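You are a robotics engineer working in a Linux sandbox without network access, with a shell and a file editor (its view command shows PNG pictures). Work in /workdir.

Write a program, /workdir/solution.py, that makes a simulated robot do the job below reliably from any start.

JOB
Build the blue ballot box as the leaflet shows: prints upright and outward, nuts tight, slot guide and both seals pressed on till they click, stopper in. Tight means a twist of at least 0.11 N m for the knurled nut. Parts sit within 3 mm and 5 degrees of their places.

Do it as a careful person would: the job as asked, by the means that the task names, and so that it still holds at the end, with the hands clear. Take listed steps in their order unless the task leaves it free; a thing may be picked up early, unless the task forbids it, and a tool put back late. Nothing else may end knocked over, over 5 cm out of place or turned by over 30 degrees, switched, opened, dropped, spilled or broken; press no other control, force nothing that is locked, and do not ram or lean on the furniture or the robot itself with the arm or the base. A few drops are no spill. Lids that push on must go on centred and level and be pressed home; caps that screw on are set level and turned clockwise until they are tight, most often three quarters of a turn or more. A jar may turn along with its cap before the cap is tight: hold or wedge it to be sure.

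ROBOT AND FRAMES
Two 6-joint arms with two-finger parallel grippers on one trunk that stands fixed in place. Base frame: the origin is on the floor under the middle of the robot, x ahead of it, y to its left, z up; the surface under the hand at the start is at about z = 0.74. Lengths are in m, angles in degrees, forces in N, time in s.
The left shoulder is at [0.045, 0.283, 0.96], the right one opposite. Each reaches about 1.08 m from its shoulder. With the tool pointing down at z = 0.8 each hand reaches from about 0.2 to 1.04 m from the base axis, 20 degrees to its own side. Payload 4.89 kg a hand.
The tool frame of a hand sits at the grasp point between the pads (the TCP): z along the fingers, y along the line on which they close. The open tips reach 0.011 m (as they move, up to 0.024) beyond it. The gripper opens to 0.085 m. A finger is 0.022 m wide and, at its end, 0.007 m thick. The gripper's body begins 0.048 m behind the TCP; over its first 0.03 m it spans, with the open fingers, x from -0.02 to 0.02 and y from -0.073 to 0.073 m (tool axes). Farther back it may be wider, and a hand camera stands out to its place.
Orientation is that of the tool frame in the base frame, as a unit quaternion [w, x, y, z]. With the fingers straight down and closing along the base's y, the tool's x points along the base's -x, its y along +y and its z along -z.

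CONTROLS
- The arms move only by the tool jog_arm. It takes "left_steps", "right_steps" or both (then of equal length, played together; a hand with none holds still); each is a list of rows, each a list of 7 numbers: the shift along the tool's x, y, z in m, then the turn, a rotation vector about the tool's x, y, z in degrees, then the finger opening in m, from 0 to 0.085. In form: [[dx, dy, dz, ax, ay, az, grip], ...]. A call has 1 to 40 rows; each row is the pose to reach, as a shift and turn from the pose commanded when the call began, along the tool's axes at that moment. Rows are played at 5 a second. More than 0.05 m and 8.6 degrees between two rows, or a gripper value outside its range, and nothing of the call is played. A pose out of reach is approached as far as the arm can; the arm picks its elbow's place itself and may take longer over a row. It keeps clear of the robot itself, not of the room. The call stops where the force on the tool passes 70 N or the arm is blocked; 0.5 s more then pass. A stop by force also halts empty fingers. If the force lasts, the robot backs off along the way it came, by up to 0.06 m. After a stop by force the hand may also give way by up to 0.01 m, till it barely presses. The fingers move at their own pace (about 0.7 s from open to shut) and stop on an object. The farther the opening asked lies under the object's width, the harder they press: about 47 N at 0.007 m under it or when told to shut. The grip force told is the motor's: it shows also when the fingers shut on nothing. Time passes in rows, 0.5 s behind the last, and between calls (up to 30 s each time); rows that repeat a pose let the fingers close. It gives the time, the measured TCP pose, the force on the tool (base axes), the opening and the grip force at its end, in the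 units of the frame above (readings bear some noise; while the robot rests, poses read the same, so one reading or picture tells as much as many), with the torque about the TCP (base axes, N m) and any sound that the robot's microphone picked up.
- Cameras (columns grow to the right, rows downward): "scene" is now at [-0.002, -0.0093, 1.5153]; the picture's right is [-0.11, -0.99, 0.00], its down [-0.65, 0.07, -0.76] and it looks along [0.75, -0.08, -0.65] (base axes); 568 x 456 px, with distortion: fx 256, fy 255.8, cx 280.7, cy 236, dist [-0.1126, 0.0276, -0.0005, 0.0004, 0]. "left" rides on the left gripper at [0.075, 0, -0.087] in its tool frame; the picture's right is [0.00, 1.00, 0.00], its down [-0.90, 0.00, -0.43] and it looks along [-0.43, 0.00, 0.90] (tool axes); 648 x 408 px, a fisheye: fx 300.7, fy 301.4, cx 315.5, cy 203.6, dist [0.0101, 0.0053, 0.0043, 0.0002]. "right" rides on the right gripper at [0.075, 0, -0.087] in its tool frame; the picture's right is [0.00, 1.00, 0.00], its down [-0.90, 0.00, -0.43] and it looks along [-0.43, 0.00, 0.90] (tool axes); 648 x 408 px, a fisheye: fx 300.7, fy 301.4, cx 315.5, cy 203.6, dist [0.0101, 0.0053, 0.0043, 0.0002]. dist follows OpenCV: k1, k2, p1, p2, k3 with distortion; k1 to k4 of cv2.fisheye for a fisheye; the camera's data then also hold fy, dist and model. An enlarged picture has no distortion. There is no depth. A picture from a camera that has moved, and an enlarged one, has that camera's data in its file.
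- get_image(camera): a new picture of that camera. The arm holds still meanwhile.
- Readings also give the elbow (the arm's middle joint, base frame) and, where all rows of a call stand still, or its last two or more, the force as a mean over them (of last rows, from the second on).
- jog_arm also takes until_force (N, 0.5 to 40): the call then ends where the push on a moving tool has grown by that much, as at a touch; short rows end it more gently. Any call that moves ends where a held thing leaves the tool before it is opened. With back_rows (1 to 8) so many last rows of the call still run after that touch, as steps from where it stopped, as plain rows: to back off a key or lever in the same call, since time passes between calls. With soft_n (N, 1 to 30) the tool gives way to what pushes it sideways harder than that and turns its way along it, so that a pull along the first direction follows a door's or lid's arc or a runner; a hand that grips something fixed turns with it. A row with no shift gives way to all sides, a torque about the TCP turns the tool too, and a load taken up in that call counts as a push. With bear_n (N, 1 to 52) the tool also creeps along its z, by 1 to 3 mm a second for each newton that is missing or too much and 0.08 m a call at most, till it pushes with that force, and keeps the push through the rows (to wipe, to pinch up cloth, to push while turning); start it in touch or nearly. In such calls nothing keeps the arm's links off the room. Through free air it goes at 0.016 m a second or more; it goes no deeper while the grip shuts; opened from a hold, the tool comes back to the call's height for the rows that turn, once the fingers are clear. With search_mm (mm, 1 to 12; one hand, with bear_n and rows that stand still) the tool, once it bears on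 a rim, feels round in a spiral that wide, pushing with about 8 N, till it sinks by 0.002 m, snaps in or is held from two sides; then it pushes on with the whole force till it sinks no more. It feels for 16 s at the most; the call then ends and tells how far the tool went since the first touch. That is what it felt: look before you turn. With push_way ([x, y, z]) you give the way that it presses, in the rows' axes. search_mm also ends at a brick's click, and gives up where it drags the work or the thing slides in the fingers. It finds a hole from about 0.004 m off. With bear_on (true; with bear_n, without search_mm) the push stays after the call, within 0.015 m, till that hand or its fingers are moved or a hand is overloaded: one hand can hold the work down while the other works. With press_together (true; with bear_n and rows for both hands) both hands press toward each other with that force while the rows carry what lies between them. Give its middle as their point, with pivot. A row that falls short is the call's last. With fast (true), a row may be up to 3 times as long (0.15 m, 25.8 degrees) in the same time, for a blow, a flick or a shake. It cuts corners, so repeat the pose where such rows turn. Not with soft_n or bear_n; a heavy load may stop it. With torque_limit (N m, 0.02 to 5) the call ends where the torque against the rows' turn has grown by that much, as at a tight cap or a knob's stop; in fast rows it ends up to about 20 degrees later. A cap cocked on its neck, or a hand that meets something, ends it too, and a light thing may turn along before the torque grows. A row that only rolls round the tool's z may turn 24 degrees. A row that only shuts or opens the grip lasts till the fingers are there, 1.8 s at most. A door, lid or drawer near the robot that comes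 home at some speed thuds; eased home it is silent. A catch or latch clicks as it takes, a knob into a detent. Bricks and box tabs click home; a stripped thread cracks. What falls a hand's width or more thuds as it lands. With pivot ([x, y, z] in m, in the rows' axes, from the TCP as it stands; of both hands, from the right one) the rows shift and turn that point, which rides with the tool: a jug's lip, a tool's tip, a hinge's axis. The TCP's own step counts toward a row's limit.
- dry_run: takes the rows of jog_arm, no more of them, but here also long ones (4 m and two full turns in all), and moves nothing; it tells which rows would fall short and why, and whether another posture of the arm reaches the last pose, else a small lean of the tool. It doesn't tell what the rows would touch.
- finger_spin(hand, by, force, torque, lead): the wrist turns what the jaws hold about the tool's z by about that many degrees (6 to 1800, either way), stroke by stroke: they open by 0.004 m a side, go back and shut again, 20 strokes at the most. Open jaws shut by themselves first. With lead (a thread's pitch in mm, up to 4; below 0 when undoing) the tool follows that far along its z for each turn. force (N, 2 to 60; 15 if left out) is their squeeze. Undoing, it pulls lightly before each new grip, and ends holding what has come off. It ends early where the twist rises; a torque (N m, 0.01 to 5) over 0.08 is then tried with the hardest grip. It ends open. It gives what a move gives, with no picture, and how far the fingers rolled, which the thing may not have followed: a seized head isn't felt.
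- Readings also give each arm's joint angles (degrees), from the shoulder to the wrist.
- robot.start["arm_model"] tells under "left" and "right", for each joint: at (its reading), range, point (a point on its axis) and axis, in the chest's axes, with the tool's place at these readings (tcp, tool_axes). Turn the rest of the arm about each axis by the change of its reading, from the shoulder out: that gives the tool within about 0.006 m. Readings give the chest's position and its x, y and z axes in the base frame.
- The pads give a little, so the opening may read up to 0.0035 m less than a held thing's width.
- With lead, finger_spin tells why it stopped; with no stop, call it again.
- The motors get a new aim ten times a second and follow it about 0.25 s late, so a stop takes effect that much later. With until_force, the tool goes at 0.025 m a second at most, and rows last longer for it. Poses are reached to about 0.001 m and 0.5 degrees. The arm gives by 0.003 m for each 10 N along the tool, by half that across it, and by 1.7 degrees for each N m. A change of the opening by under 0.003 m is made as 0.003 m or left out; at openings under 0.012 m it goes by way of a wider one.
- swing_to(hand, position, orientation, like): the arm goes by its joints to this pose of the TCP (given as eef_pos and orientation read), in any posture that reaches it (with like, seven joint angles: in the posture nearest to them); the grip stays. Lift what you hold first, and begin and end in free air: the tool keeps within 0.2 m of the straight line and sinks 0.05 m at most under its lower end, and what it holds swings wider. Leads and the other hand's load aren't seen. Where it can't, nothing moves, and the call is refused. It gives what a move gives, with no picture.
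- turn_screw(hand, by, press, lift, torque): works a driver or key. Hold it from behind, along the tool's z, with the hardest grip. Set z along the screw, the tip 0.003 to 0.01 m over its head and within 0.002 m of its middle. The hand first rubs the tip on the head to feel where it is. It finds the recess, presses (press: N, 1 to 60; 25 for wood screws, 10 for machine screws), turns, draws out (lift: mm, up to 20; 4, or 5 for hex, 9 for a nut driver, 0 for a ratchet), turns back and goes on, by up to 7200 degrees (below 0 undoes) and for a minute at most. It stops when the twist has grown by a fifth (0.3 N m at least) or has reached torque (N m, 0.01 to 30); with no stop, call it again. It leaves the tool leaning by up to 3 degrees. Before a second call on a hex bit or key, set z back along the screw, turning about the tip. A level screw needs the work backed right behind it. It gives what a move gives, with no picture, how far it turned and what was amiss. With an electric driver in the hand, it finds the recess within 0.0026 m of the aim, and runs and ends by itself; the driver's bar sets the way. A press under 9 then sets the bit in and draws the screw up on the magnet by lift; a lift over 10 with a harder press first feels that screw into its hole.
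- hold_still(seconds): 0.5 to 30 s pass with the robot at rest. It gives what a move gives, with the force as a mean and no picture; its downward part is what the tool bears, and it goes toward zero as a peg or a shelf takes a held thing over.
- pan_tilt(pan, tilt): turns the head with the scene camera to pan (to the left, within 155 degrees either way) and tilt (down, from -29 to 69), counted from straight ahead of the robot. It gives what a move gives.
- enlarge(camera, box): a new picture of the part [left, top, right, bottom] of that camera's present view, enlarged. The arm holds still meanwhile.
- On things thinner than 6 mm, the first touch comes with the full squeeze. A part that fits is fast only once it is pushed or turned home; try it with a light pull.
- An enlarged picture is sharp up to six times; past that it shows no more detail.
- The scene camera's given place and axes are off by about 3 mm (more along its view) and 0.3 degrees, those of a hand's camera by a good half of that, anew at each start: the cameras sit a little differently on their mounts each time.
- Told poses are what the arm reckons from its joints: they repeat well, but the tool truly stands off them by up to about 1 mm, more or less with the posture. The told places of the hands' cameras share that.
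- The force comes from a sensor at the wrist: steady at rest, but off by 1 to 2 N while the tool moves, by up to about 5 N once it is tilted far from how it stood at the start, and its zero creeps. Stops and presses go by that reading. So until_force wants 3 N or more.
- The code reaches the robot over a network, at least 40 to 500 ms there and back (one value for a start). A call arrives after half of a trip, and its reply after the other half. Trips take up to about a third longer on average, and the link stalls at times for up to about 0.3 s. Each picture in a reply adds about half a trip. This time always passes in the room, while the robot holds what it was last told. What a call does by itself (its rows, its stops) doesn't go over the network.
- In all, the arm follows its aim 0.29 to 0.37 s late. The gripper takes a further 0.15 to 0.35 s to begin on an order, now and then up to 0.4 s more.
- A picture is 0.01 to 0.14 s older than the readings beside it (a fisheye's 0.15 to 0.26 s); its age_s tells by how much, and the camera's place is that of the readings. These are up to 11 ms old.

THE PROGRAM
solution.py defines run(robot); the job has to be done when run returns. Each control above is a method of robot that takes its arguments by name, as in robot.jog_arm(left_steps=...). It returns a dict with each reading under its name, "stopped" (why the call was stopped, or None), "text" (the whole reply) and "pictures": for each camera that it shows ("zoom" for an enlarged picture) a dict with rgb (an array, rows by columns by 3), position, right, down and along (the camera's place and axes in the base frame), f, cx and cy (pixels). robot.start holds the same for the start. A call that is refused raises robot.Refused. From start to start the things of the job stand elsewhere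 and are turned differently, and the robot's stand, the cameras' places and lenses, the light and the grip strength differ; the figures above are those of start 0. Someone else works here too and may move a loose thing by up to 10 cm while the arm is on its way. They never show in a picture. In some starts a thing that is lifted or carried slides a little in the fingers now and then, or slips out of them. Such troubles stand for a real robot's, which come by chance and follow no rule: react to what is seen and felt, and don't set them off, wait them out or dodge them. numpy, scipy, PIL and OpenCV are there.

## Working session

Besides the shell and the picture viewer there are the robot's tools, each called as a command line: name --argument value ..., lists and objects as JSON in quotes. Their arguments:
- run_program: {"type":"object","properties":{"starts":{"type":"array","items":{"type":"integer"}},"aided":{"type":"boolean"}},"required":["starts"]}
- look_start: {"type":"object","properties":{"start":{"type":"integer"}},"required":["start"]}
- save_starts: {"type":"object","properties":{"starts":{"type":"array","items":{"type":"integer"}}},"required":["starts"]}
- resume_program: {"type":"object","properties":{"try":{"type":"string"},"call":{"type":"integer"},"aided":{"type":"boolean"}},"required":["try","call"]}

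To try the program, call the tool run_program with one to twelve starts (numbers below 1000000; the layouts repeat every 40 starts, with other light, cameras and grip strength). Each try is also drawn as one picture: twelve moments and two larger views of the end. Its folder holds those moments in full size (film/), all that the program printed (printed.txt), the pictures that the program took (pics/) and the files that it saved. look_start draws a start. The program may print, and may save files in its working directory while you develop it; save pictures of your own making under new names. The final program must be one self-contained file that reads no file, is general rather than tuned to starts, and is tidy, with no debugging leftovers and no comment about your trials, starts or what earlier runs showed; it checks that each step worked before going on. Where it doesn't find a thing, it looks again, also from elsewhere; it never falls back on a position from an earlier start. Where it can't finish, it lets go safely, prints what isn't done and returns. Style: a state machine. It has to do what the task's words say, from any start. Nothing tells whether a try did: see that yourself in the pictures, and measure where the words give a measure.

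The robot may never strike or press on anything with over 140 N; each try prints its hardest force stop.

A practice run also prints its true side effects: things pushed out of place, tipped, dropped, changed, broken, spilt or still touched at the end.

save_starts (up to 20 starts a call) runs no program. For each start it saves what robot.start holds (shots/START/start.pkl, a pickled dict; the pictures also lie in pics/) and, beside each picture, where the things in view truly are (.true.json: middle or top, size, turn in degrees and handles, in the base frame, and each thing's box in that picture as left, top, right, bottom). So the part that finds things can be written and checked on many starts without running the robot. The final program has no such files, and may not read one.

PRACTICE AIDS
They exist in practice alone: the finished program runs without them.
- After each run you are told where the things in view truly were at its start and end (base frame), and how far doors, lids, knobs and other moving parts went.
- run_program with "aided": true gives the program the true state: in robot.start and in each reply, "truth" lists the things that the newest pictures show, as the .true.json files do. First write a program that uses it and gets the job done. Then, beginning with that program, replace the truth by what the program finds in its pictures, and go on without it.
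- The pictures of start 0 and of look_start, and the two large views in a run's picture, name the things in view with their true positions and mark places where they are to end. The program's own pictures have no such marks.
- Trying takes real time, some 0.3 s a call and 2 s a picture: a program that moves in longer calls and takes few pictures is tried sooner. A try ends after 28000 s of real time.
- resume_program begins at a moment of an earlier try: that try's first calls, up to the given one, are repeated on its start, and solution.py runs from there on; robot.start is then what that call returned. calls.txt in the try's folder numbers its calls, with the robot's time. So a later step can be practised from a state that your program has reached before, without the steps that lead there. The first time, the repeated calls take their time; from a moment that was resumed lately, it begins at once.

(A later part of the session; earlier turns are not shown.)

```bash
cd /workdir; cat dev/p9_job.py dev/p6_bench.py; sed -n 286,298p dev/p8_skills.py
```

```text
# ---------------------------------------------------------------- the job

State = enum.Enum("State", "SURVEY MAKE_ROOM POSTS PANELS RACK TOP NUTS SEALS GUIDE STOPPER CHECK RECOVER GIVE_UP END")
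FITTING = {State.POSTS: (["post"], State.PANELS), State.PANELS: (PANELS, State.TOP), State.TOP: (["top"], State.NUTS),
           State.NUTS: (["nut"], State.SEALS), State.SEALS: (["seal"], State.GUIDE),
           State.GUIDE: (["guide"], State.STOPPER), State.STOPPER: (["stopper"], State.CHECK)}
PATIENCE, MOST_STEPS = 8, 150


class Job:
    """The state machine: each state does one piece of work and gives the next state."""

    def __init__(self, robot):
        self.robot = robot
        self.builder = Builder(robot)
        self.bench = self.builder.bench
        self.seats = box_seats()
        self.state = self.interrupted = State.SURVEY
        self.trouble, self.setbacks = None, 0

    def run(self):
        for count in itertools.count():
            if self.state is State.END:
                break
            self.state = self.step() if count < MOST_STEPS else self.give_up()

    def step(self):
        """Does the present state's work; whatever goes wrong in it leads to RECOVER, and in the end to GIVE_UP."""
        handlers = {State.SURVEY: self.survey, State.MAKE_ROOM: self.make_room, State.RACK: self.draw_rack,
                    State.CHECK: self.check, State.RECOVER: self.recover, State.GIVE_UP: self.give_up}
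        try:
            return handlers.get(self.state, self.fit_next)()
        except Exception as trouble:
            print(f"{self.state.name}: {trouble}")
            if self.state is not State.RECOVER:
                self.interrupted = self.state
            self.trouble, self.setbacks = trouble, self.setbacks + 1
            return State.GIVE_UP if self.setbacks >= PATIENCE or isinstance(trouble, Hopeless) else State.RECOVER

    def survey(self):
        views = self.builder.scan(SPOTS)
        self.bench.edge = table_edge(views)
        self.builder.left.table = self.builder.right.table = TABLE_TOP.boxes(at(self.bench.edge, 0, TABLE))
        self.bench.survey(views)
        for kind in ("base", "top", "rack"):
            self.builder.search(kind)
        for thing in small_parts(self.bench):
            if lean_of(thing.pose) > ASKEW:
                self.builder.look_again(thing)
        return State.MAKE_ROOM

    def make_room(self):
        """Clears small parts away and slides the base to where the right hand reaches all of it."""
        arm, base = self.builder.right, self.bench.one("base")
        goal = base_place(self.bench, arm, self.seats)
        avoid = np.vstack([swept(BASE, base.pose, goal), FINISHED.boxes(goal)])
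        if arm.load:
            self.builder.put_away(arm, avoid)
        elif thing := in_the_way(self.bench, arm, goal):
            self.builder.put_aside(thing, avoid)
        elif goal is not base.pose:
            self.builder.slide(arm, base, goal)
        else:
            self.setbacks = 0
            return State.POSTS
        return State.MAKE_ROOM

    def draw_rack(self):
        """Draws the rack a little nearer, by an empty slot, where its other panels are out of reach."""
        left, rack = self.builder.left, self.bench.one("rack")
        if any(panel.fitted for panel in self.bench.all("window")) and not left.load and not self.builder.right.load:
            goal = rack_place(self.bench, left)
            if goal is not rack.pose:
                self.builder.slide(left, rack, goal)
        return State.PANELS

    def fit_next(self):
        kinds, following = FITTING[self.state]
        seat = next((seat for seat in self.seats if seat.kind in kinds and not seat.done), None)
        if not seat:
            return following
        if not seat.part:
            self.builder.right.heard.clear()
            self.builder.fit(seat)
        if seat.kind == "nut":
            self.builder.screw_down(seat)
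        elif seat.kind in ("seal", "guide", "stopper"):
            self.builder.press_home(seat)
        seat.done, self.setbacks = True, 0
        return State.RACK if self.state is State.PANELS else self.state

    def check(self):
        """Takes a last look at the finished box, and takes the hands away."""
        arm = self.builder.right
        self.builder.look_over(self.bench.one("top"))
        for seat in self.seats:
            if seat.kind in ("seal", "stopper"):
                self.builder.confirm(arm, seat.part)
        self.builder.park(arm)
        self.builder.park(self.builder.left)
        print("The ballot box is built.")
        return State.END

    def recover(self):
        """Draws the hands back, and finds again what was missed."""
        missed = getattr(self.trouble, "missed", None)
        right, left = self.builder.right, self.builder.left
        for arm in sorted((left, right), key=lambda arm: bool(arm.load)):
            self.builder.draw_back(arm)
            if arm is left and not left.load:
                self.builder.park(left)
        if right.load and right.load.kind not in PANELS and (right.load is missed or right.load.kind == "top"):
            self.builder.put_away(right, FINISHED.boxes(self.bench.one("base").pose), blind=right.load is missed)
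        if self.setbacks % 2 == 0 and not right.load and not left.load:
            for base in self.bench.all("base"):
                self.builder.follow(base)
        if missed in self.bench.things and missed not in (right.load, left.load):
            self.builder.find_again(missed)
        for seat in self.seats:
            if seat.part and seat.part not in self.bench.things:
                seat.part, seat.done = None, False
        return {State.CHECK: State.POSTS, State.PANELS: State.RACK}.get(self.interrupted, self.interrupted)

    def give_up(self):
        """Sets down what the hands hold, takes them away and tells what is left to do."""
        for arm in (self.builder.right, self.builder.left):
            for action in (self.builder.draw_back, self.builder.put_away, self.builder.park):
                try:
                    action(arm)
                except Exception as trouble:
                    print(trouble)
        left = collections.Counter(seat.kind for seat in self.seats if not seat.done)
        print("Not done:", ", ".join(f"{count} x {kind}" for kind, count in left.items()) or "the last check")
        return State.END


def run(robot):
    Job(robot).run()


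# ---------------------------------------------------------------- the things on the table

COUNTS = {"base": 1, "top": 1, "rack": 1, "post": 4, "guide": 1, "stopper": 1, "stand": 1, "seal": 2, "nut": 4}
SUPPORTS = ("base", "top", "holder", "rack")
WORK_DEPTH, BARE_DEPTH = 0.47, 0.39
ASKEW = 7
NOTHING = np.zeros((0, 15))
BACKDROP = Shape([block((0, 300), (0, 1800), (50, 300))])
CLUTTER = Shape([block(250, (0, 500), (0, 68))])
SIDE_WALL = Shape([block((0, 1500), (-1200, -925), (0, 2000))]).boxes(np.eye(4))


class Thing:
    """A part or a stand.

    While it is carried, source is where it was taken from, and haunts lists the poses and carriers it could fall back to.
    origin is the pose from which the robot has slid it, in its own frame.
    """

    def __init__(self, kind, pose, carrier=None):
        self.kind, self.shape, self.pose, self.carrier = kind, SHAPES[kind], pose, carrier
        self.haunts, self.fitted = [], False
        self.width, self.source, self.origin = 0.0, pose, np.eye(4)

    def boxes(self):
        return self.shape.boxes(self.pose)

    def spread(self, scale=1.0):
        """How far a fit may take it from where it is thought to be."""
        if self.kind in PANELS and self.carrier:
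            return RESTING * [0.5 * scale, 0.5 * scale, 1, 2, 1, 0.5 * scale]
        if lean_of(self.pose) > ASKEW or self.kind in PANELS:
            return spread_of(self.kind, self.pose, 2 * scale, 0.7, 2 * scale, 1.5)
        if self.kind == "stopper" and not self.fitted:
            return RESTING * [scale, scale, 3, 6, 12, scale]
        return RESTING * [scale, scale, 1, 1, 1, 0.01 if self.kind in ROUND else scale]


def joined(things):
    """These things as one shape, in the frame of the first."""
    parts = [thing.shape.moved(inv(things[0].pose) @ thing.pose) for thing in things]
    return Shape([solid for part in parts for solid in part.solids], [line for part in parts for line in part.lines])


class Bench:
    """What is known of the table and the things on it."""

    def __init__(self):
        self.things = []
        self.edge = MAP_CORNER[0]
        self.behind = self.beside = NOTHING

    def all(self, kind):
        return [thing for thing in self.things if thing.kind == kind]

    def one(self, kind):
        return self.all(kind)[0]

    def loose(self, kind):
        return [thing for thing in self.all(kind) if not thing.fitted]

    def add(self, kind, pose, carrier=None):
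        self.things.append(Thing(kind, pose, carrier))
        return self.things[-1]

    def with_riders(self, thing):
        """The thing and all that it carries."""
        return [thing] + [each for rider in self.things if rider.carrier is thing for each in self.with_riders(rider)]

    def move(self, thing, pose):
        """Sets a thing's pose; what it carries and what it is fitted to go along."""
        change = pose @ inv(thing.pose)
        while thing.fitted:
            thing = thing.carrier
        for each in self.with_riders(thing):
            each.pose = change @ each.pose

    def boxes(self, *without):
        fences = [SIDE_WALL, self.behind, self.beside]
        return np.vstack(fences + [thing.boxes() for thing in self.things if thing not in without])

    def fence(self):
        """Marks off what stands behind the work, where the top plate may lie farthest back, and to the left of it."""
        back = self.edge + WORK_DEPTH
        for top in self.loose("top"):
            x, y, _ = apply(top.pose, TOP.corners).max(0) + 0.04
            self.behind = np.vstack([BACKDROP.boxes(at(back, y, TABLE)), BACKDROP.boxes(at(max(back, x), -0.9, TABLE))])
        for rack in self.all("rack"):
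            self.beside = CLUTTER.boxes(at(self.edge + 0.25, rack.pose[1, 3] + 0.17, TABLE))

    def screens(self, *without):
        return [(thing.shape, thing.pose) for thing in self.things if thing not in without]

    def ground(self, depth, spots):
        """The points over these spots on which a falling thing would land, within that depth of the table."""
        spots = spots[(spots[:, 0] > self.edge - 0.01) & (spots[:, 0] < self.edge + depth)]
        points = np.column_stack([spots, np.full(len(spots), TABLE)])
        for thing in self.things:
            if thing.kind in SUPPORTS:
                slab = thing.boxes()[0]
                over = (np.abs((points - slab[:3]) @ slab[6:12].reshape(2, 3).T) < slab[3:5]).all(1)
                points[over, 2] = np.maximum(points[over, 2], slab[2] + slab[5])
        return points

    def find_fallen(self, kind, views, hints=(), mirages=()):
        """The pose of a thing that isn't known yet and the evidence for it; mirages are poses that have proved wrong."""
        slabs, bodies, tint = [], [(SHAPES[kind], pose) for pose in mirages], TINT_OF.get(kind)
        for thing in self.things:
            solids = thing.shape.solids
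            if thing.kind in SUPPORTS and not tint:
                slabs.append((Shape(solids[:1], thing.shape.lines), thing.pose))
            if not tint or TINT_OF.get(thing.kind) == tint:
                bodies.append((Shape(solids[thing.kind in SUPPORTS:]), thing.pose))
        back = self.edge + BARE_DEPTH if kind in PANELS else np.inf
        masks = [view.unexplained(slabs, bodies, 0.0 if tint else self.edge, back) for view in views]
        if tint:
            masks = [mask & (cv2.blur(np.float32(tinted(view, tint)[0]), (9, 9)) > 0.1) for view, mask in zip(views, masks)]
        ground = functools.partial(self.ground, WORK_DEPTH if kind == "top" else BARE_DEPTH)
        return fallen(kind, [view.only(mask) for view, mask in zip(views, masks)], ground, hints)

    def haunts(self, thing):
        """Where a thing that is lifted could fall back to: its place, or any free one of the same stand."""
        stand = thing.carrier
        if thing.kind in PANELS and stand:
            sites = [slot @ site(x) for slot in RACK_SLOTS for x in range(-36, 37, 12)]
        elif thing.kind == "post" and stand:
            sites = [site(x, 0, 10) for x in PEGS]
        else:
            return [(thing.pose, stand)]
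        others = self.boxes(thing, stand)
        poses = [at(*(stand.pose @ T - thing.pose)[:3, 3]) @ thing.pose for T in sites]
        return [(pose, stand) for pose in poses if clearance(thing.shape.boxes(pose), others) > 0]

    def root(self, thing):
        return self.root(thing.carrier) if thing.carrier else thing

    def find_moved(self, root, view):
        """Looks for a carrier with all that it carries within 12 cm of its place; tells if it is elsewhere."""
        family = self.with_riders(root)
        shape, spread, screens = joined(family), RESTING * [5, 5, 1, 1, 1, 8], self.screens(*family)
        shifts = [(x, y) for x in range(-120, 121, 40) for y in range(-120, 121, 40) if np.hypot(x, y) < 130]
        pose, share = max((locate([view], shape, site(x, y) @ root.pose, spread, screens, 1) for x, y in shifts),
                          key=lambda fit: fit[1])
        moved = share > 0.45 and (apart(pose, root.pose) > 4 * MM or angle_between(pose, root.pose) > 3)
        if moved:
            self.move(root, pose)
        return moved

    def missing(self):
        return [kind for kind, count in COUNTS.items() if len(self.all(kind)) < count]

    def survey(self, views):
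        """Finds in these views what isn't known yet."""
        for kind in self.missing():
            for pose, share in find(kind, views, self.screens(), self.edge):
                taken = kind != "stand" and any(apart(pose, thing.pose) < 0.018 for thing in self.things)
                sure = share > (0.42 if kind in ("nut", "rack") else 0.52) and pose[0, 3] < self.edge + WORK_DEPTH
                if sure and not taken and kind in self.missing():
                    self.add(kind, levelled(pose, TABLE) if kind in ("base", "top", "rack") else pose)
        for stopper in self.loose("stopper"):
            seated = any(apart(stand.pose, stopper.pose) < 0.012 for stand in self.all("stand"))
            if lean_of(stopper.pose) < 2:
                stopper.pose = levelled(stopper.pose, TABLE + 7 * MM * seated)
        if self.all("rack") and not self.all("window"):
            for slot, kind in zip(RACK_SLOTS, RACK_PANELS):
                pose = self.one("rack").pose @ slot
                self.add(kind, pose @ rz(180 * (pose[1, 0] > 0)), self.one("rack"))
        if len(self.loose("post")) == 4 and not self.all("holder"):
            feet = np.array([post.pose[:3, 3] for post in self.all("post")])
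            way = np.linalg.svd(feet - feet.mean(0))[2][0]
            guess = at(*feet.mean(0)[:2], TABLE) @ rz(np.degrees(np.arctan2(way[1], way[0])))
            holder = self.add("holder", best_fit(views, HOLDER, [(guess, RESTING * [2, 2, 1, 1, 1, 1])], self.screens())[0])
            for post in self.all("post"):
                post.carrier = holder
        self.fence()


# ---------------------------------------------------------------- grips and seats

STAND_OFF = 0.07
SPARE, SCANT = 14 * MM, 6 * MM
Grip = collections.namedtuple("Grip", "pose width cost spare", defaults=[SPARE])
HANDOVER_INSET = 55
EITHER_WAY = (0, 10, -10, 20, -20, 30, -30, 40)


def pinches(width, low, high, sites, tilts=(0, 10, 20, 30, 40), cost=0.0):
    """Grips across y at these sites of a part, with the pads covering the heights low to high (mm); the first tilt is best."""
    grips = []
    for tilt in tilts:
        slope, aside = np.radians(abs(tilt)), 0.15 * tilt
        inset = ((high - low) / 2 - (10 - abs(aside)) * np.sin(slope)) / np.cos(slope)
        tool = site(z=(high + low) / 2) @ pointing(0, tilt) @ site(-aside, 0, inset) @ at(z=-finger_tip(width * MM))
        grips += [Grip(T @ tool, width * MM, cost + abs(tilt - tilts[0]) / 30) for T in sites]
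    return grips


def all_round(step, T=np.eye(4)):
    return [T @ rz(turn) for turn in range(0, 360, step)]


RIM_SITES = [T for turn, y in ((0, 78.7), (90, 103.7), (180, 78.7), (270, 103.7)) for x in (-30, 0, 30)
             for T in all_round(180, rz(turn) @ site(x, y))]
GRIPS = {
    "base": pinches(3.9, FLOOR + 1.25, RIM, RIM_SITES, (0, -5, 5, -10, 10)),
    "rack": pinches(20, 12, 29, [T for x in (-40, 40) for T in all_round(180, site(x, -58, 0, 90))], (0, 15, 30)),
    "post": pinches(22, 84, 110, all_round(90)),
    "window": pinches(3, 88, 109, [site(14 - 58)], (40, 50)),
    "printed": pinches(3, 88, 109, [site(14 - 83)], (40, 50, 30, 20)),
    "top": [grip for roll in (0, 12, -12, 24, -24)
            for grip in pinches(9, -15, 15, all_round(180, site(0, 14, 35) @ rx(roll)), (0, 10, 20, 30), abs(roll) / 20)],
    "nut": pinches(19.5, 3.5, 14, all_round(15), EITHER_WAY),
    "seal": pinches(16, 3.5, 15, all_round(15), EITHER_WAY),
    "guide": pinches(28, 9, 19, all_round(180), EITHER_WAY),
    "stopper": pinches(11.6, 14.5, 28, all_round(180), EITHER_WAY),
}
LIFTS = {"base": 0, "rack": 0, "post": 0.045, "window": 0.035, "printed": 0.035, "top": 0.03, "nut": 0.025,
         "seal": 0.025, "guide": 0.025, "stopper": 0.03}


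CROSSWISE = {"post": [(axis, 22, (0, 0, z)) for axis in (0, 1) for z in range(11, 100, 11)],
             "nut": [(1, 19.5, (0, 0, 9)), (2, 14, (0, 0, 7))], "seal": [(1, 16, (0, 0, 8)), (2, 17.1, (0, 0, 8.5))],
             "guide": [(axis, width, (x, 0, z)) for axis, width, z in ((1, 28, 13), (2, 19, 9.5)) for x in (-35, 0, 35)],
             "stopper": [(0, 33.6, (0, 0, 21)), (0, 33.6, (0, 0, 24.5)), (1, 11.6, (0, 0, 21))]}
HALFWAY = {"post": [ry(90), ry(-90), rx(90), rx(-90)], "stopper": [rx(102), rx(-102)]}


def turning_grips(thing, attitude, spin):
    """Grips that stay level and off the ground both as the thing lies and in that attitude; spin turns a round one."""
    ups = np.array([(thing.pose @ rz(spin))[2, :3], attitude[2, :3]])
    grounds = (thing.shape.points @ ups.T).min(0) + [1.4 * MM, 1.4 * MM if lean_of(attitude) < 1 else -2.6 * MM]
    if thing.kind == "stopper":
        ups, grounds = np.vstack([ups, UP]), np.append(grounds, 14.2 * MM)
    grips, shallowest = [], (-6 if thing.kind == "post" else -2.5) * MM
    for (axis, width, spot), way in itertools.product(CROSSWISE[thing.kind], (1, -1)):
        across = way * np.eye(3)[axis]
        if np.abs(ups @ across).max() > 0.45:
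            continue
        flat, frame = unit(np.cross(ups[0], across)), site(*spot)
        frame[:3, :3] = np.stack([flat, across, np.cross(flat, across)], 1)
        for lean, aside in itertools.product(range(-60, 61, 15), (0, -3, 3, -6, 6)):
            T = frame @ ry(lean) @ site(aside)
            steep = -ups @ T[:3, 2]
            tips = apply(T, rectangle(11, width / 2 + 13.5, 0))
            deepest = min(7 * MM, ((tips @ ups.T - grounds) / np.maximum(steep, 0.01)).min())
            for inset, spare in ((deepest, SPARE), (deepest, SCANT), (shallowest, SCANT)):
                if steep.min() > 0.3 and deepest > shallowest:
                    cost = 1.5 - inset / (5 * MM) + abs(aside) / 10 + 3 * ((1 - steep) ** 2).sum() + (spare == SCANT)
                    grips.append(Grip(rz(spin) @ T @ at(z=inset - finger_tip(width * MM)), width * MM, cost, spare))
    return grips


def edge_grips(panel):
    """Grips on a fallen panel's ends and corners; a hand that is steeper than the panel hooks one finger under it."""
    half, grips = panel.shape.high[0] / MM, []
    sites = [site(-half, 0, z) @ ry(90) for z in np.linspace(12, PANEL_HIGH - 12, 5)]
    sites += [site(4 - half, 0, z) @ ry(slant) for z, slant in ((4, 45), (PANEL_HIGH - 4, 135))]
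    for end, place, hook, depth in itertools.product(all_round(180), sites, range(-45, 46, 15), (18, 11)):
        slope = np.radians(abs(hook))
        T = end @ place @ site(z=depth / 2) @ rx(hook) @ site(z=depth / 2 * np.cos(slope)) @ at(z=-finger_tip(3 * MM))
        if lean_of(panel.pose @ T @ DOWN) < 66:
            cost = abs(hook) / 20 + (18 - depth) / 5
            grips += [Grip(each, 3 * MM, cost, (depth * np.sin(slope) + 7) * MM) for each in all_round(180, T)]
    return grips


def squared(hold):
    """A panel's pose in the fingers once they have pressed it into their own plane."""
    tips = at(z=finger_tip(3 * MM))
    hold = tips @ rx(-np.degrees(np.arctan(hold[2, 1] / hold[1, 1]))) @ inv(tips) @ hold
    return at(y=-hold[1, 3]) @ hold


def taking_over(kind):
    """The right hand's grip on a panel, near enough to one end for its camera to see that edge."""
    return pinches(3, 88, 109, [site(SHAPES[kind].high[0] / MM - HANDOVER_INSET, turn=180)], (0,))[0]


def approach(T):
    """The poses that a hand passes when it comes to T along its fingers."""
    return [T @ at(z=-d) for d in (0, 0.02, 0.045, STAND_OFF)]


def lifting(kind, T):
    """The poses that a hand passes when it grips such a part at T and lifts it."""
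    return approach(T) + [at(z=LIFTS[kind]) @ T]


class Seat:
    """Where a part belongs on its host, and how far above that it enters and first comes to rest (mm)."""

    def __init__(self, kind, host, pose, symmetry, entry, rest=0.0, corner=None):
        self.kind, self.host, self.pose, self.symmetry, self.corner = kind, host, pose, symmetry, corner
        self.entry, self.rest = entry * MM, rest * MM
        self.hover = self.entry + (12 if corner is None else 22) * MM
        self.push = {"post": 8, "nut": 10, "seal": 12, "stopper": 16}.get(kind, 4)
        self.part = None
        self.done = False

    def poses(self, bench):
        return all_round(self.symmetry, bench.one(self.host).pose @ self.pose)

    def way(self, pose):
        """The part's poses from over the seat down into it."""
        return [at(z=self.hover) @ pose, at(z=self.rest) @ pose]

    def holds(self, bench, thing):
        """Whether the thing is taken to rest in this seat."""
        return any(norm((thing.pose - T)[:2, 3]) < 3 * MM and -1.5 * MM < (thing.pose - T)[2, 3] < self.rest + 1.8 * MM
                   and (lean_of(thing.pose) if self.kind in ROUND else angle_between(thing.pose, T)) < ASKEW
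                   for T in self.poses(bench))


def box_seats():
    deck = FLOOR + POST_HIGH
    over = deck + PLATE
    rods = [(k, *CORNERS[k], ROD_TIPS[k]) for k in (0, 2, 1, 3)]
    seats = [Seat("post", "base", site(x, y, FLOOR), 90, tip - FLOOR) for k, x, y, tip in rods]
    seats += [Seat("window", "base", rz(turn) @ site(0, -90, FLOOR), 180, POST_HIGH) for turn in (90, 270)]
    seats += [Seat("printed", "base", rz(turn) @ site(0, -65, FLOOR), 360, POST_HIGH) for turn in (0, 180)]
    seats += [Seat("top", "base", site(z=deck), 180, max(ROD_TIPS) - deck)]
    seats += [Seat("nut", "base", site(x, y, over), 45, tip - over, 5, k) for k, x, y, tip in rods]
    seats += [Seat("seal", "base", site(x, y, tip - 9.2), 45, 9.2, 1.1, k) for k, x, y, tip in rods[:2]]
    seats += [Seat("guide", "top", site(0, SLOT_Y, PLATE - 7), 180, 7, 1.2)]
    return seats + [Seat("stopper", "guide", site(z=9), 180, 10, 2)]
        arm.fingers(min(WIDE, max(13 * MM, arm.gap + spare)))
        arm.shift(arm.within_reach(arm.aim @ at(z=-STAND_OFF)))

    def slide(self, arm, thing, goal):
        """Pinches a thing that carries others and slides it along the table."""
        self.park(self.other(arm))
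        grip = sliding_grip(self.bench, arm, thing, goal)
        if not grip:
            raise Trouble(f"the {arm.name} hand can't get at the {thing.kind}")
        self.stand_by(arm, thing, grip)
        self.close_on(arm, thing, grip)
        origin = thing.pose @ thing.origin
        arm.play([T @ inv(arm.hold) for T in sliding(thing.pose, goal, 0.005)], until_force=25)
```

```bash
cd /workdir; cat dev/p7_plan.py dev/p4_find.py
```

```text
# ---------------------------------------------------------------- planning

def way_strain(arm, way, tool, width, obstacles):
    """How awkward it is to carry a part along that way and let go at its end; tool is the hand's pose on it."""
    poses = [pose @ tool for pose in way]
    return arm.strain(poses[:-1] + approach(poses[-1]), width + 8 * MM, obstacles) if way else 0.0


def best_grip(arm, thing, grips, ways, here, there):
    """The easiest grip that takes the thing from among the boxes here along one of the ways among those there."""
    best, choice, easiest_way = np.inf, None, 0.0
    for grip in sorted(grips, key=lambda grip: grip.cost):
        if grip.cost + easiest_way >= best:
            break
        T = thing.pose @ grip.pose
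        taking = grip.cost + arm.strain(lifting(thing.kind, T), grip.width + grip.spare, here)
        if taking + easiest_way < best:
            costs = [way_strain(arm, way, grip.pose, grip.width, there) for way in ways]
            if taking + min(costs) < best:
                best, choice, easiest_way = taking + min(costs), (grip, ways[np.argmin(costs)]), 0.8 * min(costs)
    return choice


def can_take(arm, thing, obstacles, grips=None):
    return any(arm.strain(lifting(thing.kind, thing.pose @ grip.pose), grip.width + grip.spare, obstacles) < np.inf
               for grip in grips or GRIPS[thing.kind])


def sliding(start, goal, step=0.01):
    """Poses along the table from start to goal."""
    shift, turn = (goal - start)[:3, 3], wrap(yaw_of(goal) - yaw_of(start))
    count = int(max(norm(shift) / step, abs(turn) * 0.002 / step)) + 1
    return [at(*shift * s) @ start @ rz(turn * s) for s in np.arange(1, count + 1) / count]


def swept(shape, start, goal):
    return np.vstack([shape.boxes(T) for T in sliding(start, goal, 0.015)])


def slides(pose, distance, turn, step):
    """Poses round this one within that distance and turn, each with its cost, the nearest first."""
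    line = step * np.arange(-int(distance / step), int(distance / step) + 1)
    moves = [(np.hypot(x, y) + 0.002 * abs(a), x, y, a) for x in line for y in line for a in range(-turn, turn + 1, 5)
             if np.hypot(x, y) <= distance]
    return ((cost, at(x, y) @ pose @ rz(a)) for cost, x, y, a in sorted(moves))


def can_slide(bench, thing, goal, fixtures, berth=8 * MM):
    """Whether the thing stays on the table and keeps off the fixtures on its way to the goal."""
    margin = min(berth, clearance(thing.boxes(), fixtures) - MM)
    return (apply(goal, thing.shape.corners)[:, 0].min() > bench.edge + 0.01
            and clearance(swept(thing.shape, thing.pose, goal), fixtures) > margin)


def sliding_grip(bench, arm, thing, goal, cleared=()):
    """The grip by which to slide a thing to the goal, on its leading side if the hand can; None if there is none."""
    heading = unit(apply(inv(thing.pose), goal[:3, 3])[:2])
    grips = [grip._replace(cost=grip.cost + 1 - unit(grip.pose[:2, 3]) @ heading) for grip in GRIPS[thing.kind]]
    here, there = bench.boxes(*cleared), bench.boxes(*cleared, *bench.with_riders(thing))
    choice = best_grip(arm, thing, grips, [sliding(thing.pose, goal, 0.015)], here, there)
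    return choice and choice[0]


def can_build(arm, seats, pose, margin):
    """Whether the arm, pointing down, can work at every rod and side of a base that stands there."""
    if any(arm.slack(pose @ site(x, y, 200) @ DOWN) < margin for x, y in CORNERS):
        return False
    for seat in seats:
        if seat.kind in PANELS:
            tools = [seat.way(T)[0] @ taking_over(seat.kind).pose for T in all_round(seat.symmetry, pose @ seat.pose)]
            if not any(arm.slack(T) > margin and abs(arm.twist(T)) < 172 - 600 * margin for T in tools):
                return False
    return True


def small_parts(bench):
    return [thing for kind in ("nut", "seal", "guide", "stopper") for thing in bench.loose(kind)]


def base_place(bench, arm, seats):
    """Where to build: where the base stands, or else the place in reach that is easiest to slide it to."""
    base = bench.one("base")
    hemmed_in = [thing for thing in small_parts(bench) if not can_take(arm, thing, bench.boxes(thing))]
    lasting = bench.boxes(base, bench.one("top"), *bench.all("post"), *small_parts(bench))

    def leaves_room(pose):
        return all(can_take(arm, thing, np.vstack([lasting, FINISHED.boxes(pose)])) for thing in hemmed_in
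                   if clearance(BASE.boxes(pose), thing.boxes()) < 0.05)

    if can_build(arm, seats, base.pose, 8 * MM) and leaves_room(base.pose):
        return base.pose
    small = [thing for thing in small_parts(bench) if thing not in hemmed_in]
    fixtures = bench.boxes(base, *small)
    for slack, berth in ((14 * MM, 8 * MM), (10 * MM, 2 * MM)):
        best, choice = np.inf, None
        for cost, pose in slides(base.pose, 0.24, 45, 0.012):
            if cost >= best:
                break
            if can_build(arm, seats, pose, slack) and can_slide(bench, base, pose, fixtures, berth) and leaves_room(pose):
                path = swept(BASE, base.pose, pose)
                cost += 0.03 * sum(clearance(path, thing.boxes()) < 8 * MM for thing in small)
                if cost < best and sliding_grip(bench, arm, base, pose, small):
                    best, choice = cost, pose
        if choice is not None:
            return choice
    raise Trouble("there is no room for the base within reach")


def rack_place(bench, arm):
    """Where the rack has to stand for its panels to be in reach, with as small a move as will do."""
    rack = bench.one("rack")
    family = bench.with_riders(rack)
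    fixtures = bench.boxes(*family, *small_parts(bench))

    def in_reach(pose, panel, margin):
        ways = (lifting(panel.kind, pose @ inv(rack.pose) @ panel.pose @ grip.pose) for grip in GRIPS[panel.kind])
        return any(min(map(arm.slack, way)) > margin and arm.strain(way, SPARE, fixtures) < np.inf for way in ways)

    if all(in_reach(rack.pose, panel, 7 * MM) for panel in family[1:]):
        return rack.pose
    for margin in (16 * MM, 9 * MM):
        for _, pose in slides(rack.pose @ rack.origin, 0.038, 20, 0.007):
            if all(in_reach(pose, panel, margin) for panel in family[:0:-1]) and can_slide(bench, rack, pose, fixtures):
                return pose
    raise Trouble("the panels are out of reach")


def in_the_way(bench, arm, goal):
    """A small part that lies where the base has to go, or that the finished box would shut in."""
    base = bench.one("base")
    path, box = swept(BASE, base.pose, goal), FINISHED.boxes(goal)
    for thing in small_parts(bench):
        blocks = goal is not base.pose and clearance(path, thing.boxes()) < 8 * MM
        shut_in = not can_take(arm, thing, np.vstack([bench.boxes(thing, base), box]))
        if (blocks or shut_in) and can_take(arm, thing, bench.boxes(thing)):
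            return thing
    return None


def free_spots(bench, arm, thing, avoid, count=10):
    """Free spots on the table from which the arm can take the thing whichever way it is turned, the nearest first."""
    half = max(thing.shape.high - thing.shape.low) / 2
    footprint = Shape([block(0.8 * half / MM, 0.8 * half / MM, (0, 20))])
    others, turns = np.vstack([bench.boxes(thing), avoid]), () if thing.kind in PANELS else (0, 45, 90, 135)

    def is_free(T):
        return (arm.slack(at(z=0.1) @ T @ DOWN) > 0.03 and clearance(footprint.boxes(T), others) > 0.025
                and all(can_take(arm, Thing(thing.kind, T @ rz(turn)), others) for turn in turns))

    grid = [at(bench.edge + x, y, TABLE) for x in np.arange(0.05 + half / 2, 0.4, 0.04) for y in np.arange(-0.72, 0.3, 0.04)]
    return list(itertools.islice(filter(is_free, sorted(grid, key=lambda T: apart(T, thing.pose))), count))


def easiest(arm, ways, obstacles):
    """The way along which the hand carries its load most easily; None if it can take none."""
    costs = [way_strain(arm, way, inv(arm.hold), arm.load.width, obstacles) for way in ways]
    return ways[np.argmin(costs)] if min(costs, default=np.inf) < np.inf else None


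def placings(thing, spots, attitude):
    """The ways to set the thing down on these spots in that attitude."""
    poses = [T @ resting(thing.shape, attitude) for spot in spots for T in all_round(45, spot @ rz(yaw_of(thing.pose)))]
    return [[at(z=0.025) @ T, at(z=4 * MM * (lean_of(T) > 1)) @ T] for T in poses]


def righting(arm, thing, spots, obstacles):
    """The grip and the way by which the thing gets upright onto a free spot, or to where it can be set upright from."""
    spins = range(0, 180, 15) if thing.kind in ROUND and abs(thing.pose[2, 2]) > 0.8 else [0]
    grips = GRIPS[thing.kind] + [grip for spin in spins for grip in turning_grips(thing, ry(0), spin)]
    choice = best_grip(arm, thing, grips, placings(thing, spots, ry(0)), obstacles, obstacles)
    for attitude in HALFWAY.get(thing.kind, [ry(90), ry(-90)]):
        if not choice and lean_of(thing.pose) > 20:
            onward = sorted(turning_grips(Thing(thing.kind, attitude), ry(0), 0), key=lambda grip: grip.cost)[:8]
            ways = [way for way in placings(thing, spots, attitude) if can_take(arm, Thing(thing.kind, way[-1]), obstacles, onward)]
            for spin in spins if ways else ():
                spun = [[T @ rz(-spin) for T in way] for way in ways]
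                choice = choice or best_grip(arm, thing, turning_grips(thing, attitude, spin), spun, obstacles, obstacles)
    return choice


def towing_way(bench, arm, panel, obstacles, fixtures):
    """The poses along which to drag a fallen panel past the fixtures, till it juts out where the arm can take it."""
    shadow = Shape([block(panel.shape.high[0] / MM, PANEL_HIGH / 2, 200)])
    start = levelled(at(*apply(panel.pose, panel.shape.middle)) @ rz(yaw_of(panel.pose)), TABLE)
    lying = resting(panel.shape, rx(90))

    def pose_of(cell):
        return at(0.012 * cell[0], 0.012 * cell[1]) @ start @ rz(10 * cell[2])

    def room(cell):
        pose = pose_of(cell)
        return min(clearance(shadow.boxes(pose), fixtures), pose[0, 3] - bench.edge - 0.025, 0.4 - abs(pose[1, 3]))

    moves = [sign * way for way in np.eye(3, dtype=int) for sign in (-1, 1)]
    before, queue = {(0, 0, 0): None}, collections.deque([((0, 0, 0), room((0, 0, 0)))])
    while queue:
        cell, here = queue.popleft()
        there = Thing(panel.kind, pose_of(cell) @ lying)
        juts = bench.edge - apply(there.pose, panel.shape.corners)[:, 0].min()
        if cell != (0, 0, 0) and juts > 0.028 and can_take(arm, there, obstacles, edge_grips(there)):
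            way = []
            while cell:
                way, cell = [pose_of(cell)] + way, before[cell]
            return way
        for following in (tuple(cell + move) for move in moves):
            if following not in before and abs(following[2]) < 10 and (free := room(following)) > min(4 * MM, here):
                before[following] = cell
                queue.append((following, free))
    return None


def handover_pose(left, right, edge, obstacles):
    """Where the left hand holds out its panel, slanted and turned as little as the two hands allow."""
    middle, grip = at(*left.load.shape.middle), taking_over(left.load.kind)

    def cost(pose):
        giving, taking = pose @ inv(left.hold), pose @ grip.pose
        steepness = max(0, lean_of(giving @ DOWN) - 55) / 10 + lean_of(pose) / 30 + abs(wrap(yaw_of(pose) + 90)) / 40
        return (steepness + left.strain([giving], left.gap, obstacles)
                + right.strain(approach(taking)[:3], 0.02, np.vstack([obstacles, hand_shape(left.gap).boxes(giving)])) / 4)

    return min((at(edge + 0.12, 0.05, 0.92) @ middle @ rz(turn - 90) @ ry(slant) @ inv(middle)
                for turn in (0, -20, 20) for slant in range(0, 71, 10)), key=cost)


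# ---------------------------------------------------------------- finding things

MAP_CORNER, MAP_SIZE = np.array([0.54, -0.85]), (580, 1250)
TINTS = {"blue": ((-2.0, 0.45), (-0.1, 3.0)), "yellow": ((-0.15, -4.0), (0.35, -0.52)),
         "red": ((0.42, -0.35), (3.0, 0.6)), "wood": ((0.1, -0.52), (0.42, -0.12)),
         "teal": ((-0.8, 0.0), (-0.13, 0.42)), "pale": ((-0.1, -0.06), (0.1, 0.25)),
         "table": ((-0.08, -0.08), (0.08, 0.08))}
RESTING = np.array([2 * MM, 2 * MM, 0.4 * MM, 0.15, 0.15, 1.5])
RACK_SLOTS = [at(0, y * MM, 8 * MM) for y in (-54, -18, 18, 54)]
RACK_PANELS = ["window", "window", "printed", "printed"]
SHAPES = {"base": BASE, "post": POST, "window": WINDOW, "printed": PRINTED, "top": TOP, "nut": NUT, "seal": SEAL,
          "guide": GUIDE, "stopper": STOPPER, "holder": HOLDER, "rack": RACK, "stand": STAND}


def from_above(view, image, height):
    """The image as a map of the level that high over the table, at 1 mm a pixel."""
    middle = view.on_level(view.centre, TABLE + height)
    square = middle + 0.05 * np.array([(i, j, 0) for i, j in SIGNS])
    cells = (square[:, :2] - MAP_CORNER) / MM
    warp = cv2.getPerspectiveTransform(np.float32(view.project(square)), np.float32(cells))
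    return cv2.warpPerspective(np.float32(image), warp, MAP_SIZE)


def tinted(view, name):
    """Where the picture has that tint against the table's, and where it is bright enough to tell."""
    logs = np.log(view.smooth + 2)
    ratios, light = logs[..., ::2] - logs[..., 1:2], view.smooth.max(2)
    plain = (norm(ratios - [0.11, -0.18]) < 0.15) & (light > 60)
    if not plain.any():
        return plain, plain
    ratios -= np.median(ratios[plain], 0)
    clear = light > (0.42 if name == "red" else 0.3) * np.median(light[plain])
    return clear & (ratios > TINTS[name][0]).all(2) & (ratios < TINTS[name][1]).all(2), clear


def table_edge(views):
    """How far ahead the table begins."""
    votes = sum(from_above(view, np.dstack([tinted(view, "table")[0], view.rgb[..., 0] >= 0]), 0.0) for view in views)
    plain, seen = votes.sum(0).T
    return MAP_CORNER[0] + np.argmax(plain > 0.5 * seen + 1) * MM


def patches(views, name, height, lengths, widths):
    """Table poses, x along their length, of the patches that have that tint and size (mm)."""
    votes = sum(from_above(view, np.dstack(tinted(view, name)), height) for view in views)
    mask = cv2.morphologyEx(np.uint8(votes[..., 0] > 0.4 * votes[..., 1] + 0.05), cv2.MORPH_OPEN, np.ones((3, 3)))
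    poses = []
    for contour in cv2.findContours(mask, cv2.RETR_EXTERNAL, cv2.CHAIN_APPROX_SIMPLE)[0]:
        middle, size, angle = cv2.minAreaRect(contour)
        if lengths[0] < max(size) < lengths[1] and widths[0] < min(size) < widths[1]:
            poses.append(at(*(MAP_CORNER + np.multiply(middle, MM)), TABLE) @ rz(angle + 90 * (size[1] > size[0])))
    return poses


def bores(views, height, screens):
    """Places of small dark holes with a brighter ring all round, that high over the table and not part of a screen."""
    ring, places = cv2.circle(np.zeros((11, 11), np.uint8), (5, 5), 5, 1), []
    for view in views:
        grey = from_above(view, view.smooth.mean(2), height)
        darkness = (cv2.erode(grey, ring) - cv2.blur(grey, (3, 3))) / (cv2.dilate(grey, ring) + 20)
        for cell in np.argwhere((darkness > 0.22) & (darkness == cv2.dilate(darkness, np.ones((15, 15))))):
            place = at(*(MAP_CORNER + cell[::-1] * MM), TABLE)
            hole = apply(place, [[0, 0, height], [0, 0, height - 12 * MM]])
            if not hidden(hole, view.eye, screens).any() and all(apart(place, other) > 2 * MM for other in places):
                places.append(place)
    return places


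def facing(views, shape, pose, count=2):
    """The views that show most of the shape, the best first."""
    def merit(view):
        uv = view.project(apply(pose, shape.corners))
        return view.inside(uv, 10).mean() - 0.3 * norm(uv.mean(0) - view.centre) / view.size[0]
    ranked = sorted(views, key=merit, reverse=True)[:count]
    return ranked[:1] + [view for view in ranked[1:] if merit(view) > 0.6]


def overlap(view, shape, pose, tint):
    """How well the shape's silhouette agrees with the patch of that tint round it, from 0 to 1."""
    drawn = view.silhouette(shape.solids, pose)
    near = cv2.distanceTransform(1 - drawn, cv2.DIST_L2, 3) < 0.012 / view.pixel(pose[:3, 3])
    patch = tinted(view, tint)[0] & near
    return (patch & drawn).sum() / max(1, (patch | drawn).sum())


def best_fit(views, shape, guesses, screens=(), tint=None):
    """The best of the fits from these pairs of pose and spread, with its share."""
    def merit(fit):
        return fit[1] + (3 * overlap(facing(views, shape, fit[0])[0], shape, fit[0], tint) if tint else 0)
    return max((locate(facing(views, shape, pose), shape, pose, spread, screens) for pose, spread in guesses), key=merit)


def stopper_guesses(T):
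    """It may stand on the table or in its stand, or lie on either side."""
    standing = [(T @ at(z=z * MM), RESTING * [1, 1, 1.5, 6, 10, 1]) for z in (1, 7)]
    lying = [(T @ at(z=9 * MM) @ rx(s * 90) @ at(z=-14 * MM), RESTING * [1, 0.4, 5, 20, 10, 0.1]) for s in (-1, 1)]
    return standing + lying


def candidates(kind, views, screens):
    """For each place where such a thing may be, the poses and spreads worth fitting."""
    if kind in ("base", "top"):
        return [[(T @ rz(turn), RESTING) for turn in (0, 180)[:1 + (kind == "top")]]
                for T in patches(views, "blue", 8 * MM, (190, 250), (140, 195))]
    if kind == "guide":
        return [[(T, RESTING)] for T in patches(views, "yellow", 16 * MM, (90, 130), (15, 45))]
    if kind == "stopper":
        return [stopper_guesses(T) for T in patches(views, "red", 16 * MM, (75, 125), (8, 45))]
    if kind == "seal":
        return [[(T, RESTING)] for T in patches(views, "red", 12 * MM, (10, 30), (9, 24))]
    if kind == "stand":
        return [[(T, RESTING * [2, 2, 1, 1, 1, 2])] for T in patches(views, "wood", 10 * MM, (95, 140), (22, 58))]
    if kind == "nut":
        return [[(T, RESTING * [0.5, 0.5, 1, 1, 1, 0.01])] for T in bores(views, 14 * MM, screens)]
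    if kind == "post":
        return [[(T @ at(z=10 * MM), RESTING * [0.5, 0.5, 1, 2, 2, 15])] for T in bores(views, 120 * MM, screens)]
    wide = RESTING * [8, 8, 1, 1, 1, 5]
    by_foot = [[(T @ rz(turn) @ at(y=y * MM), wide) for turn in range(0, 360, 90) for y in (0, 40)]
               for T in patches(views, "wood", 8 * MM, (135, 215), (60, 215))]
    by_windows = [[(T @ rz(turn) @ at(y=36 * MM), wide) for turn in (0, 180)]
                  for view in views for T in patches([view], "teal", 70 * MM, (90, 170), (25, 140))]
    return by_foot + by_windows


FULL_RACK = Shape(RACK.solids + [SHAPES[kind].moved(slot).solids[0] for slot, kind in zip(RACK_SLOTS, RACK_PANELS)])


def find(kind, views, screens, edge):
    """The poses of all such things in the views, each with the share of its edges seen, the best first."""
    shape = FULL_RACK if kind == "rack" else SHAPES[kind]
    places = [guesses for guesses in candidates(kind, views, screens) if guesses[0][0][0, 3] > edge + 6 * MM]
    tint = "red" if kind == "stopper" else None
    fits = sorted((best_fit(views, shape, guesses, screens, tint) for guesses in places), key=lambda fit: -fit[1])
    return [fit for k, fit in enumerate(fits) if all(apart(fit[0], other[0]) > 12 * MM for other in fits[:k])]


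# ---------------------------------------------------------------- finding what has fallen

ROUND = ("nut", "seal")
PANELS = ("window", "printed")
LOOKS = {**SHAPES, "nut": KNURLED}
TINT_OF = {"seal": "red", "stopper": "red", "guide": "yellow"}
FACES = {"window": ("teal", 0.45), "printed": ("pale", 0.7)}
LEANING = [rx(90), rx(70), rx(45), rx(15), rx(90) @ rz(90) @ rx(-20)]
ATTITUDES = {"post": [ry(0), ry(90), ry(82)], "nut": [ry(0), ry(59), ry(90), ry(180)], "seal": [ry(0), ry(90), ry(180)],
             "guide": [rx(0), rx(47), rx(90), rx(180), ry(90)], "stopper": [rx(0), rx(61), rx(102), rx(180)],
             "top": [rx(0), rx(20), rx(45)], "window": LEANING, "printed": LEANING}


def resting(shape, attitude):
    """The pose in which the shape rests in that attitude, with its middle over the origin."""
    return at(*-apply(attitude, shape.middle)[:2], -apply(attitude, shape.points)[:, 2].min()) @ attitude


def spread_of(kind, pose, shift, rise, turn, tilt):
    """A spread along and about a thing's axes, from those in the level and out of it (mm and degrees)."""
    steep = np.abs(pose[2, :3])
    flat = np.sqrt(np.maximum(0, 1 - steep ** 2))
    turns = np.hypot(steep * turn, flat * tilt) * [1, 1, 0.001 if kind in ROUND else 1]
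    return np.concatenate([np.hypot(flat * shift, steep * rise) * MM, turns])


def sweep(views, kind, ground, count):
    """The likeliest poses of such a thing, in each attitude at each of the best few places, and their pitch in pixels."""
    shape, view = LOOKS[kind], views[0]
    size = norm(shape.high - shape.low)
    pitch = np.clip(size / 25, 2 * MM, 7 * MM)
    middle = view.on_level(view.size / 2, TABLE)
    line = np.arange(-0.22, 0.22, pitch)
    places = ground(middle[:2] + np.stack(np.meshgrid(line, line), -1).reshape(-1, 2))
    pixel = view.pixel(middle)
    window = (int(size / pixel),) * 2
    bends = cv2.blur(norm(view.edge_field(1)), window) - norm(cv2.blur(view.edge_field(1), window))
    places = places[np.all([each.inside(each.project(places)) for each in views], 0)]
    places = places[bends[tuple(np.int32(view.project(places))[:, ::-1].T)] > 0.7 * pixel / size]
    if not len(places):
        return [], pitch / pixel
    shifts = np.zeros((len(places) + 1, 4, 4))
    shifts[:, :3, 3] = places = np.insert(places, (len(places) + 1) // 2, places.mean(0), 0)
    tables = []
    for attitude in ATTITUDES[kind]:
        plumb = abs(attitude[2, 2]) > 0.99
        period = 1 if plumb and kind in ROUND else 180 if plumb else 360
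        poses = [rz(yaw) @ resting(shape, attitude) for yaw in np.arange(0, period, np.degrees(2 * pitch / size))]
        scores = [sum(rank(each, shape, T + shifts, (), pitch / pixel / 2, 70) for each in views) for T in poses]
        tables.append((poses, np.array(scores)))
    best, guesses = np.max([scores.max(0) for _, scores in tables], 0), []
    while len(guesses) < count * len(tables) and best.max() > 0:
        near = norm(places - places[best.argmax()]) < max(0.012, size / 5)
        for poses, scores in tables:
            turn, place = np.unravel_index(np.where(near, scores, -9).argmax(), scores.shape)
            guesses.append(at(*places[place]) @ poses[turn])
        best[near] = 0
    return guesses, pitch / pixel


def evidence(view, kind, pose):
    """How well the edges bear out such a thing there, weighed by the share of the edges near by that it accounts for.

    A lying post counts for less, since any straight edge looks a little like one; a panel's face has to have its tint.
    """
    shape, pixel = LOOKS[kind], view.pixel(pose[:3, 3])
    length = 5 * len(outline(view, shape, pose, ())[0]) * pixel / norm(shape.high - shape.low)
    away = cv2.distanceTransform(1 - view.silhouette(shape.solids, pose), cv2.DIST_L2, 3)
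    edges = norm(view.edge_field(1)) ** 2
    own = edges[away < 2 + MM / pixel].sum() / (edges[away < 8 * MM / pixel].sum() + 1)
    weight = 1 / 3 if kind == "post" and abs(pose[2, 2]) < 0.9 else 1.0
    if kind in FACES:
        (tint, enough), face = FACES[kind], (away == 0) * view.heeded
        weight = min(1.0, (tinted(view, tint)[0] * face).sum() / (face.sum() + 1) / enough) ** 3
    return weight * own ** 2 * length * (rank(view, shape, pose[None], (), 0.35 * MM / pixel)[0] - 0.15)


def in_slot(kind, views, slots, screens):
    """The pose of a panel that stands about as in one of these poses, or None."""
    shape, spread = SHAPES[kind], [4 * MM, 0.8 * MM, 0.5 * MM, 2.0, 0.2, 0.8]
    fits = [locate(views[k:] + views[:k], shape, pose, spread, screens, 1) for pose in slots for k in range(len(views))]
    pose, share = max(fits, key=lambda fit: fit[1], default=(None, 0.0))
    return pose if share > 0.58 else None


def fallen(kind, views, ground, hints):
    """The pose of such a thing, however it lies, and the evidence for it; hints are poses to try besides."""
    shape = SHAPES[kind]

    def weighed(pose, spread, reach, weight):
        pose, share = refine(views, shape, pose, spread, (), reach)
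        return pose, weight * share * np.mean([evidence(view, kind, pose) for view in views])

    def fit(pose, reach):
        loose = spread_of(kind, pose, 5, 5 if len(views) > 1 else 2, 8, 8)
        propped = anneal(views, LOOKS[kind], pose, loose, 0.3 * reach)
        return max(weighed(pose, spread_of(kind, pose, 3, 0.4, 8, 0.15), reach, 1.0),
                   weighed(propped, loose, 0.3 * reach, 0.85), key=lambda fit: fit[1])

    guesses, pitch = sweep(views, kind, ground, 4 if len(views) == 1 else 1)
    guesses += [locate(views, shape, T, spread_of(kind, T, 2, 1.5, 10, 1), (), 2)[0] for T in hints]
    best = max((fit(pose, 1.2 * pitch) for pose in guesses), key=lambda fit: fit[1], default=None)
    if best is None:
        return None, 0.0
    turns = (rz(0), rz(180)) if kind == "top" else (rx(0), rx(180), ry(180))
    twins = [best[0] @ at(*shape.middle) @ turn @ at(*-shape.middle) for turn in turns]
    return max([best] + [fit(pose, 0.6 * pitch) for pose in twins], key=lambda fit: fit[1])
```

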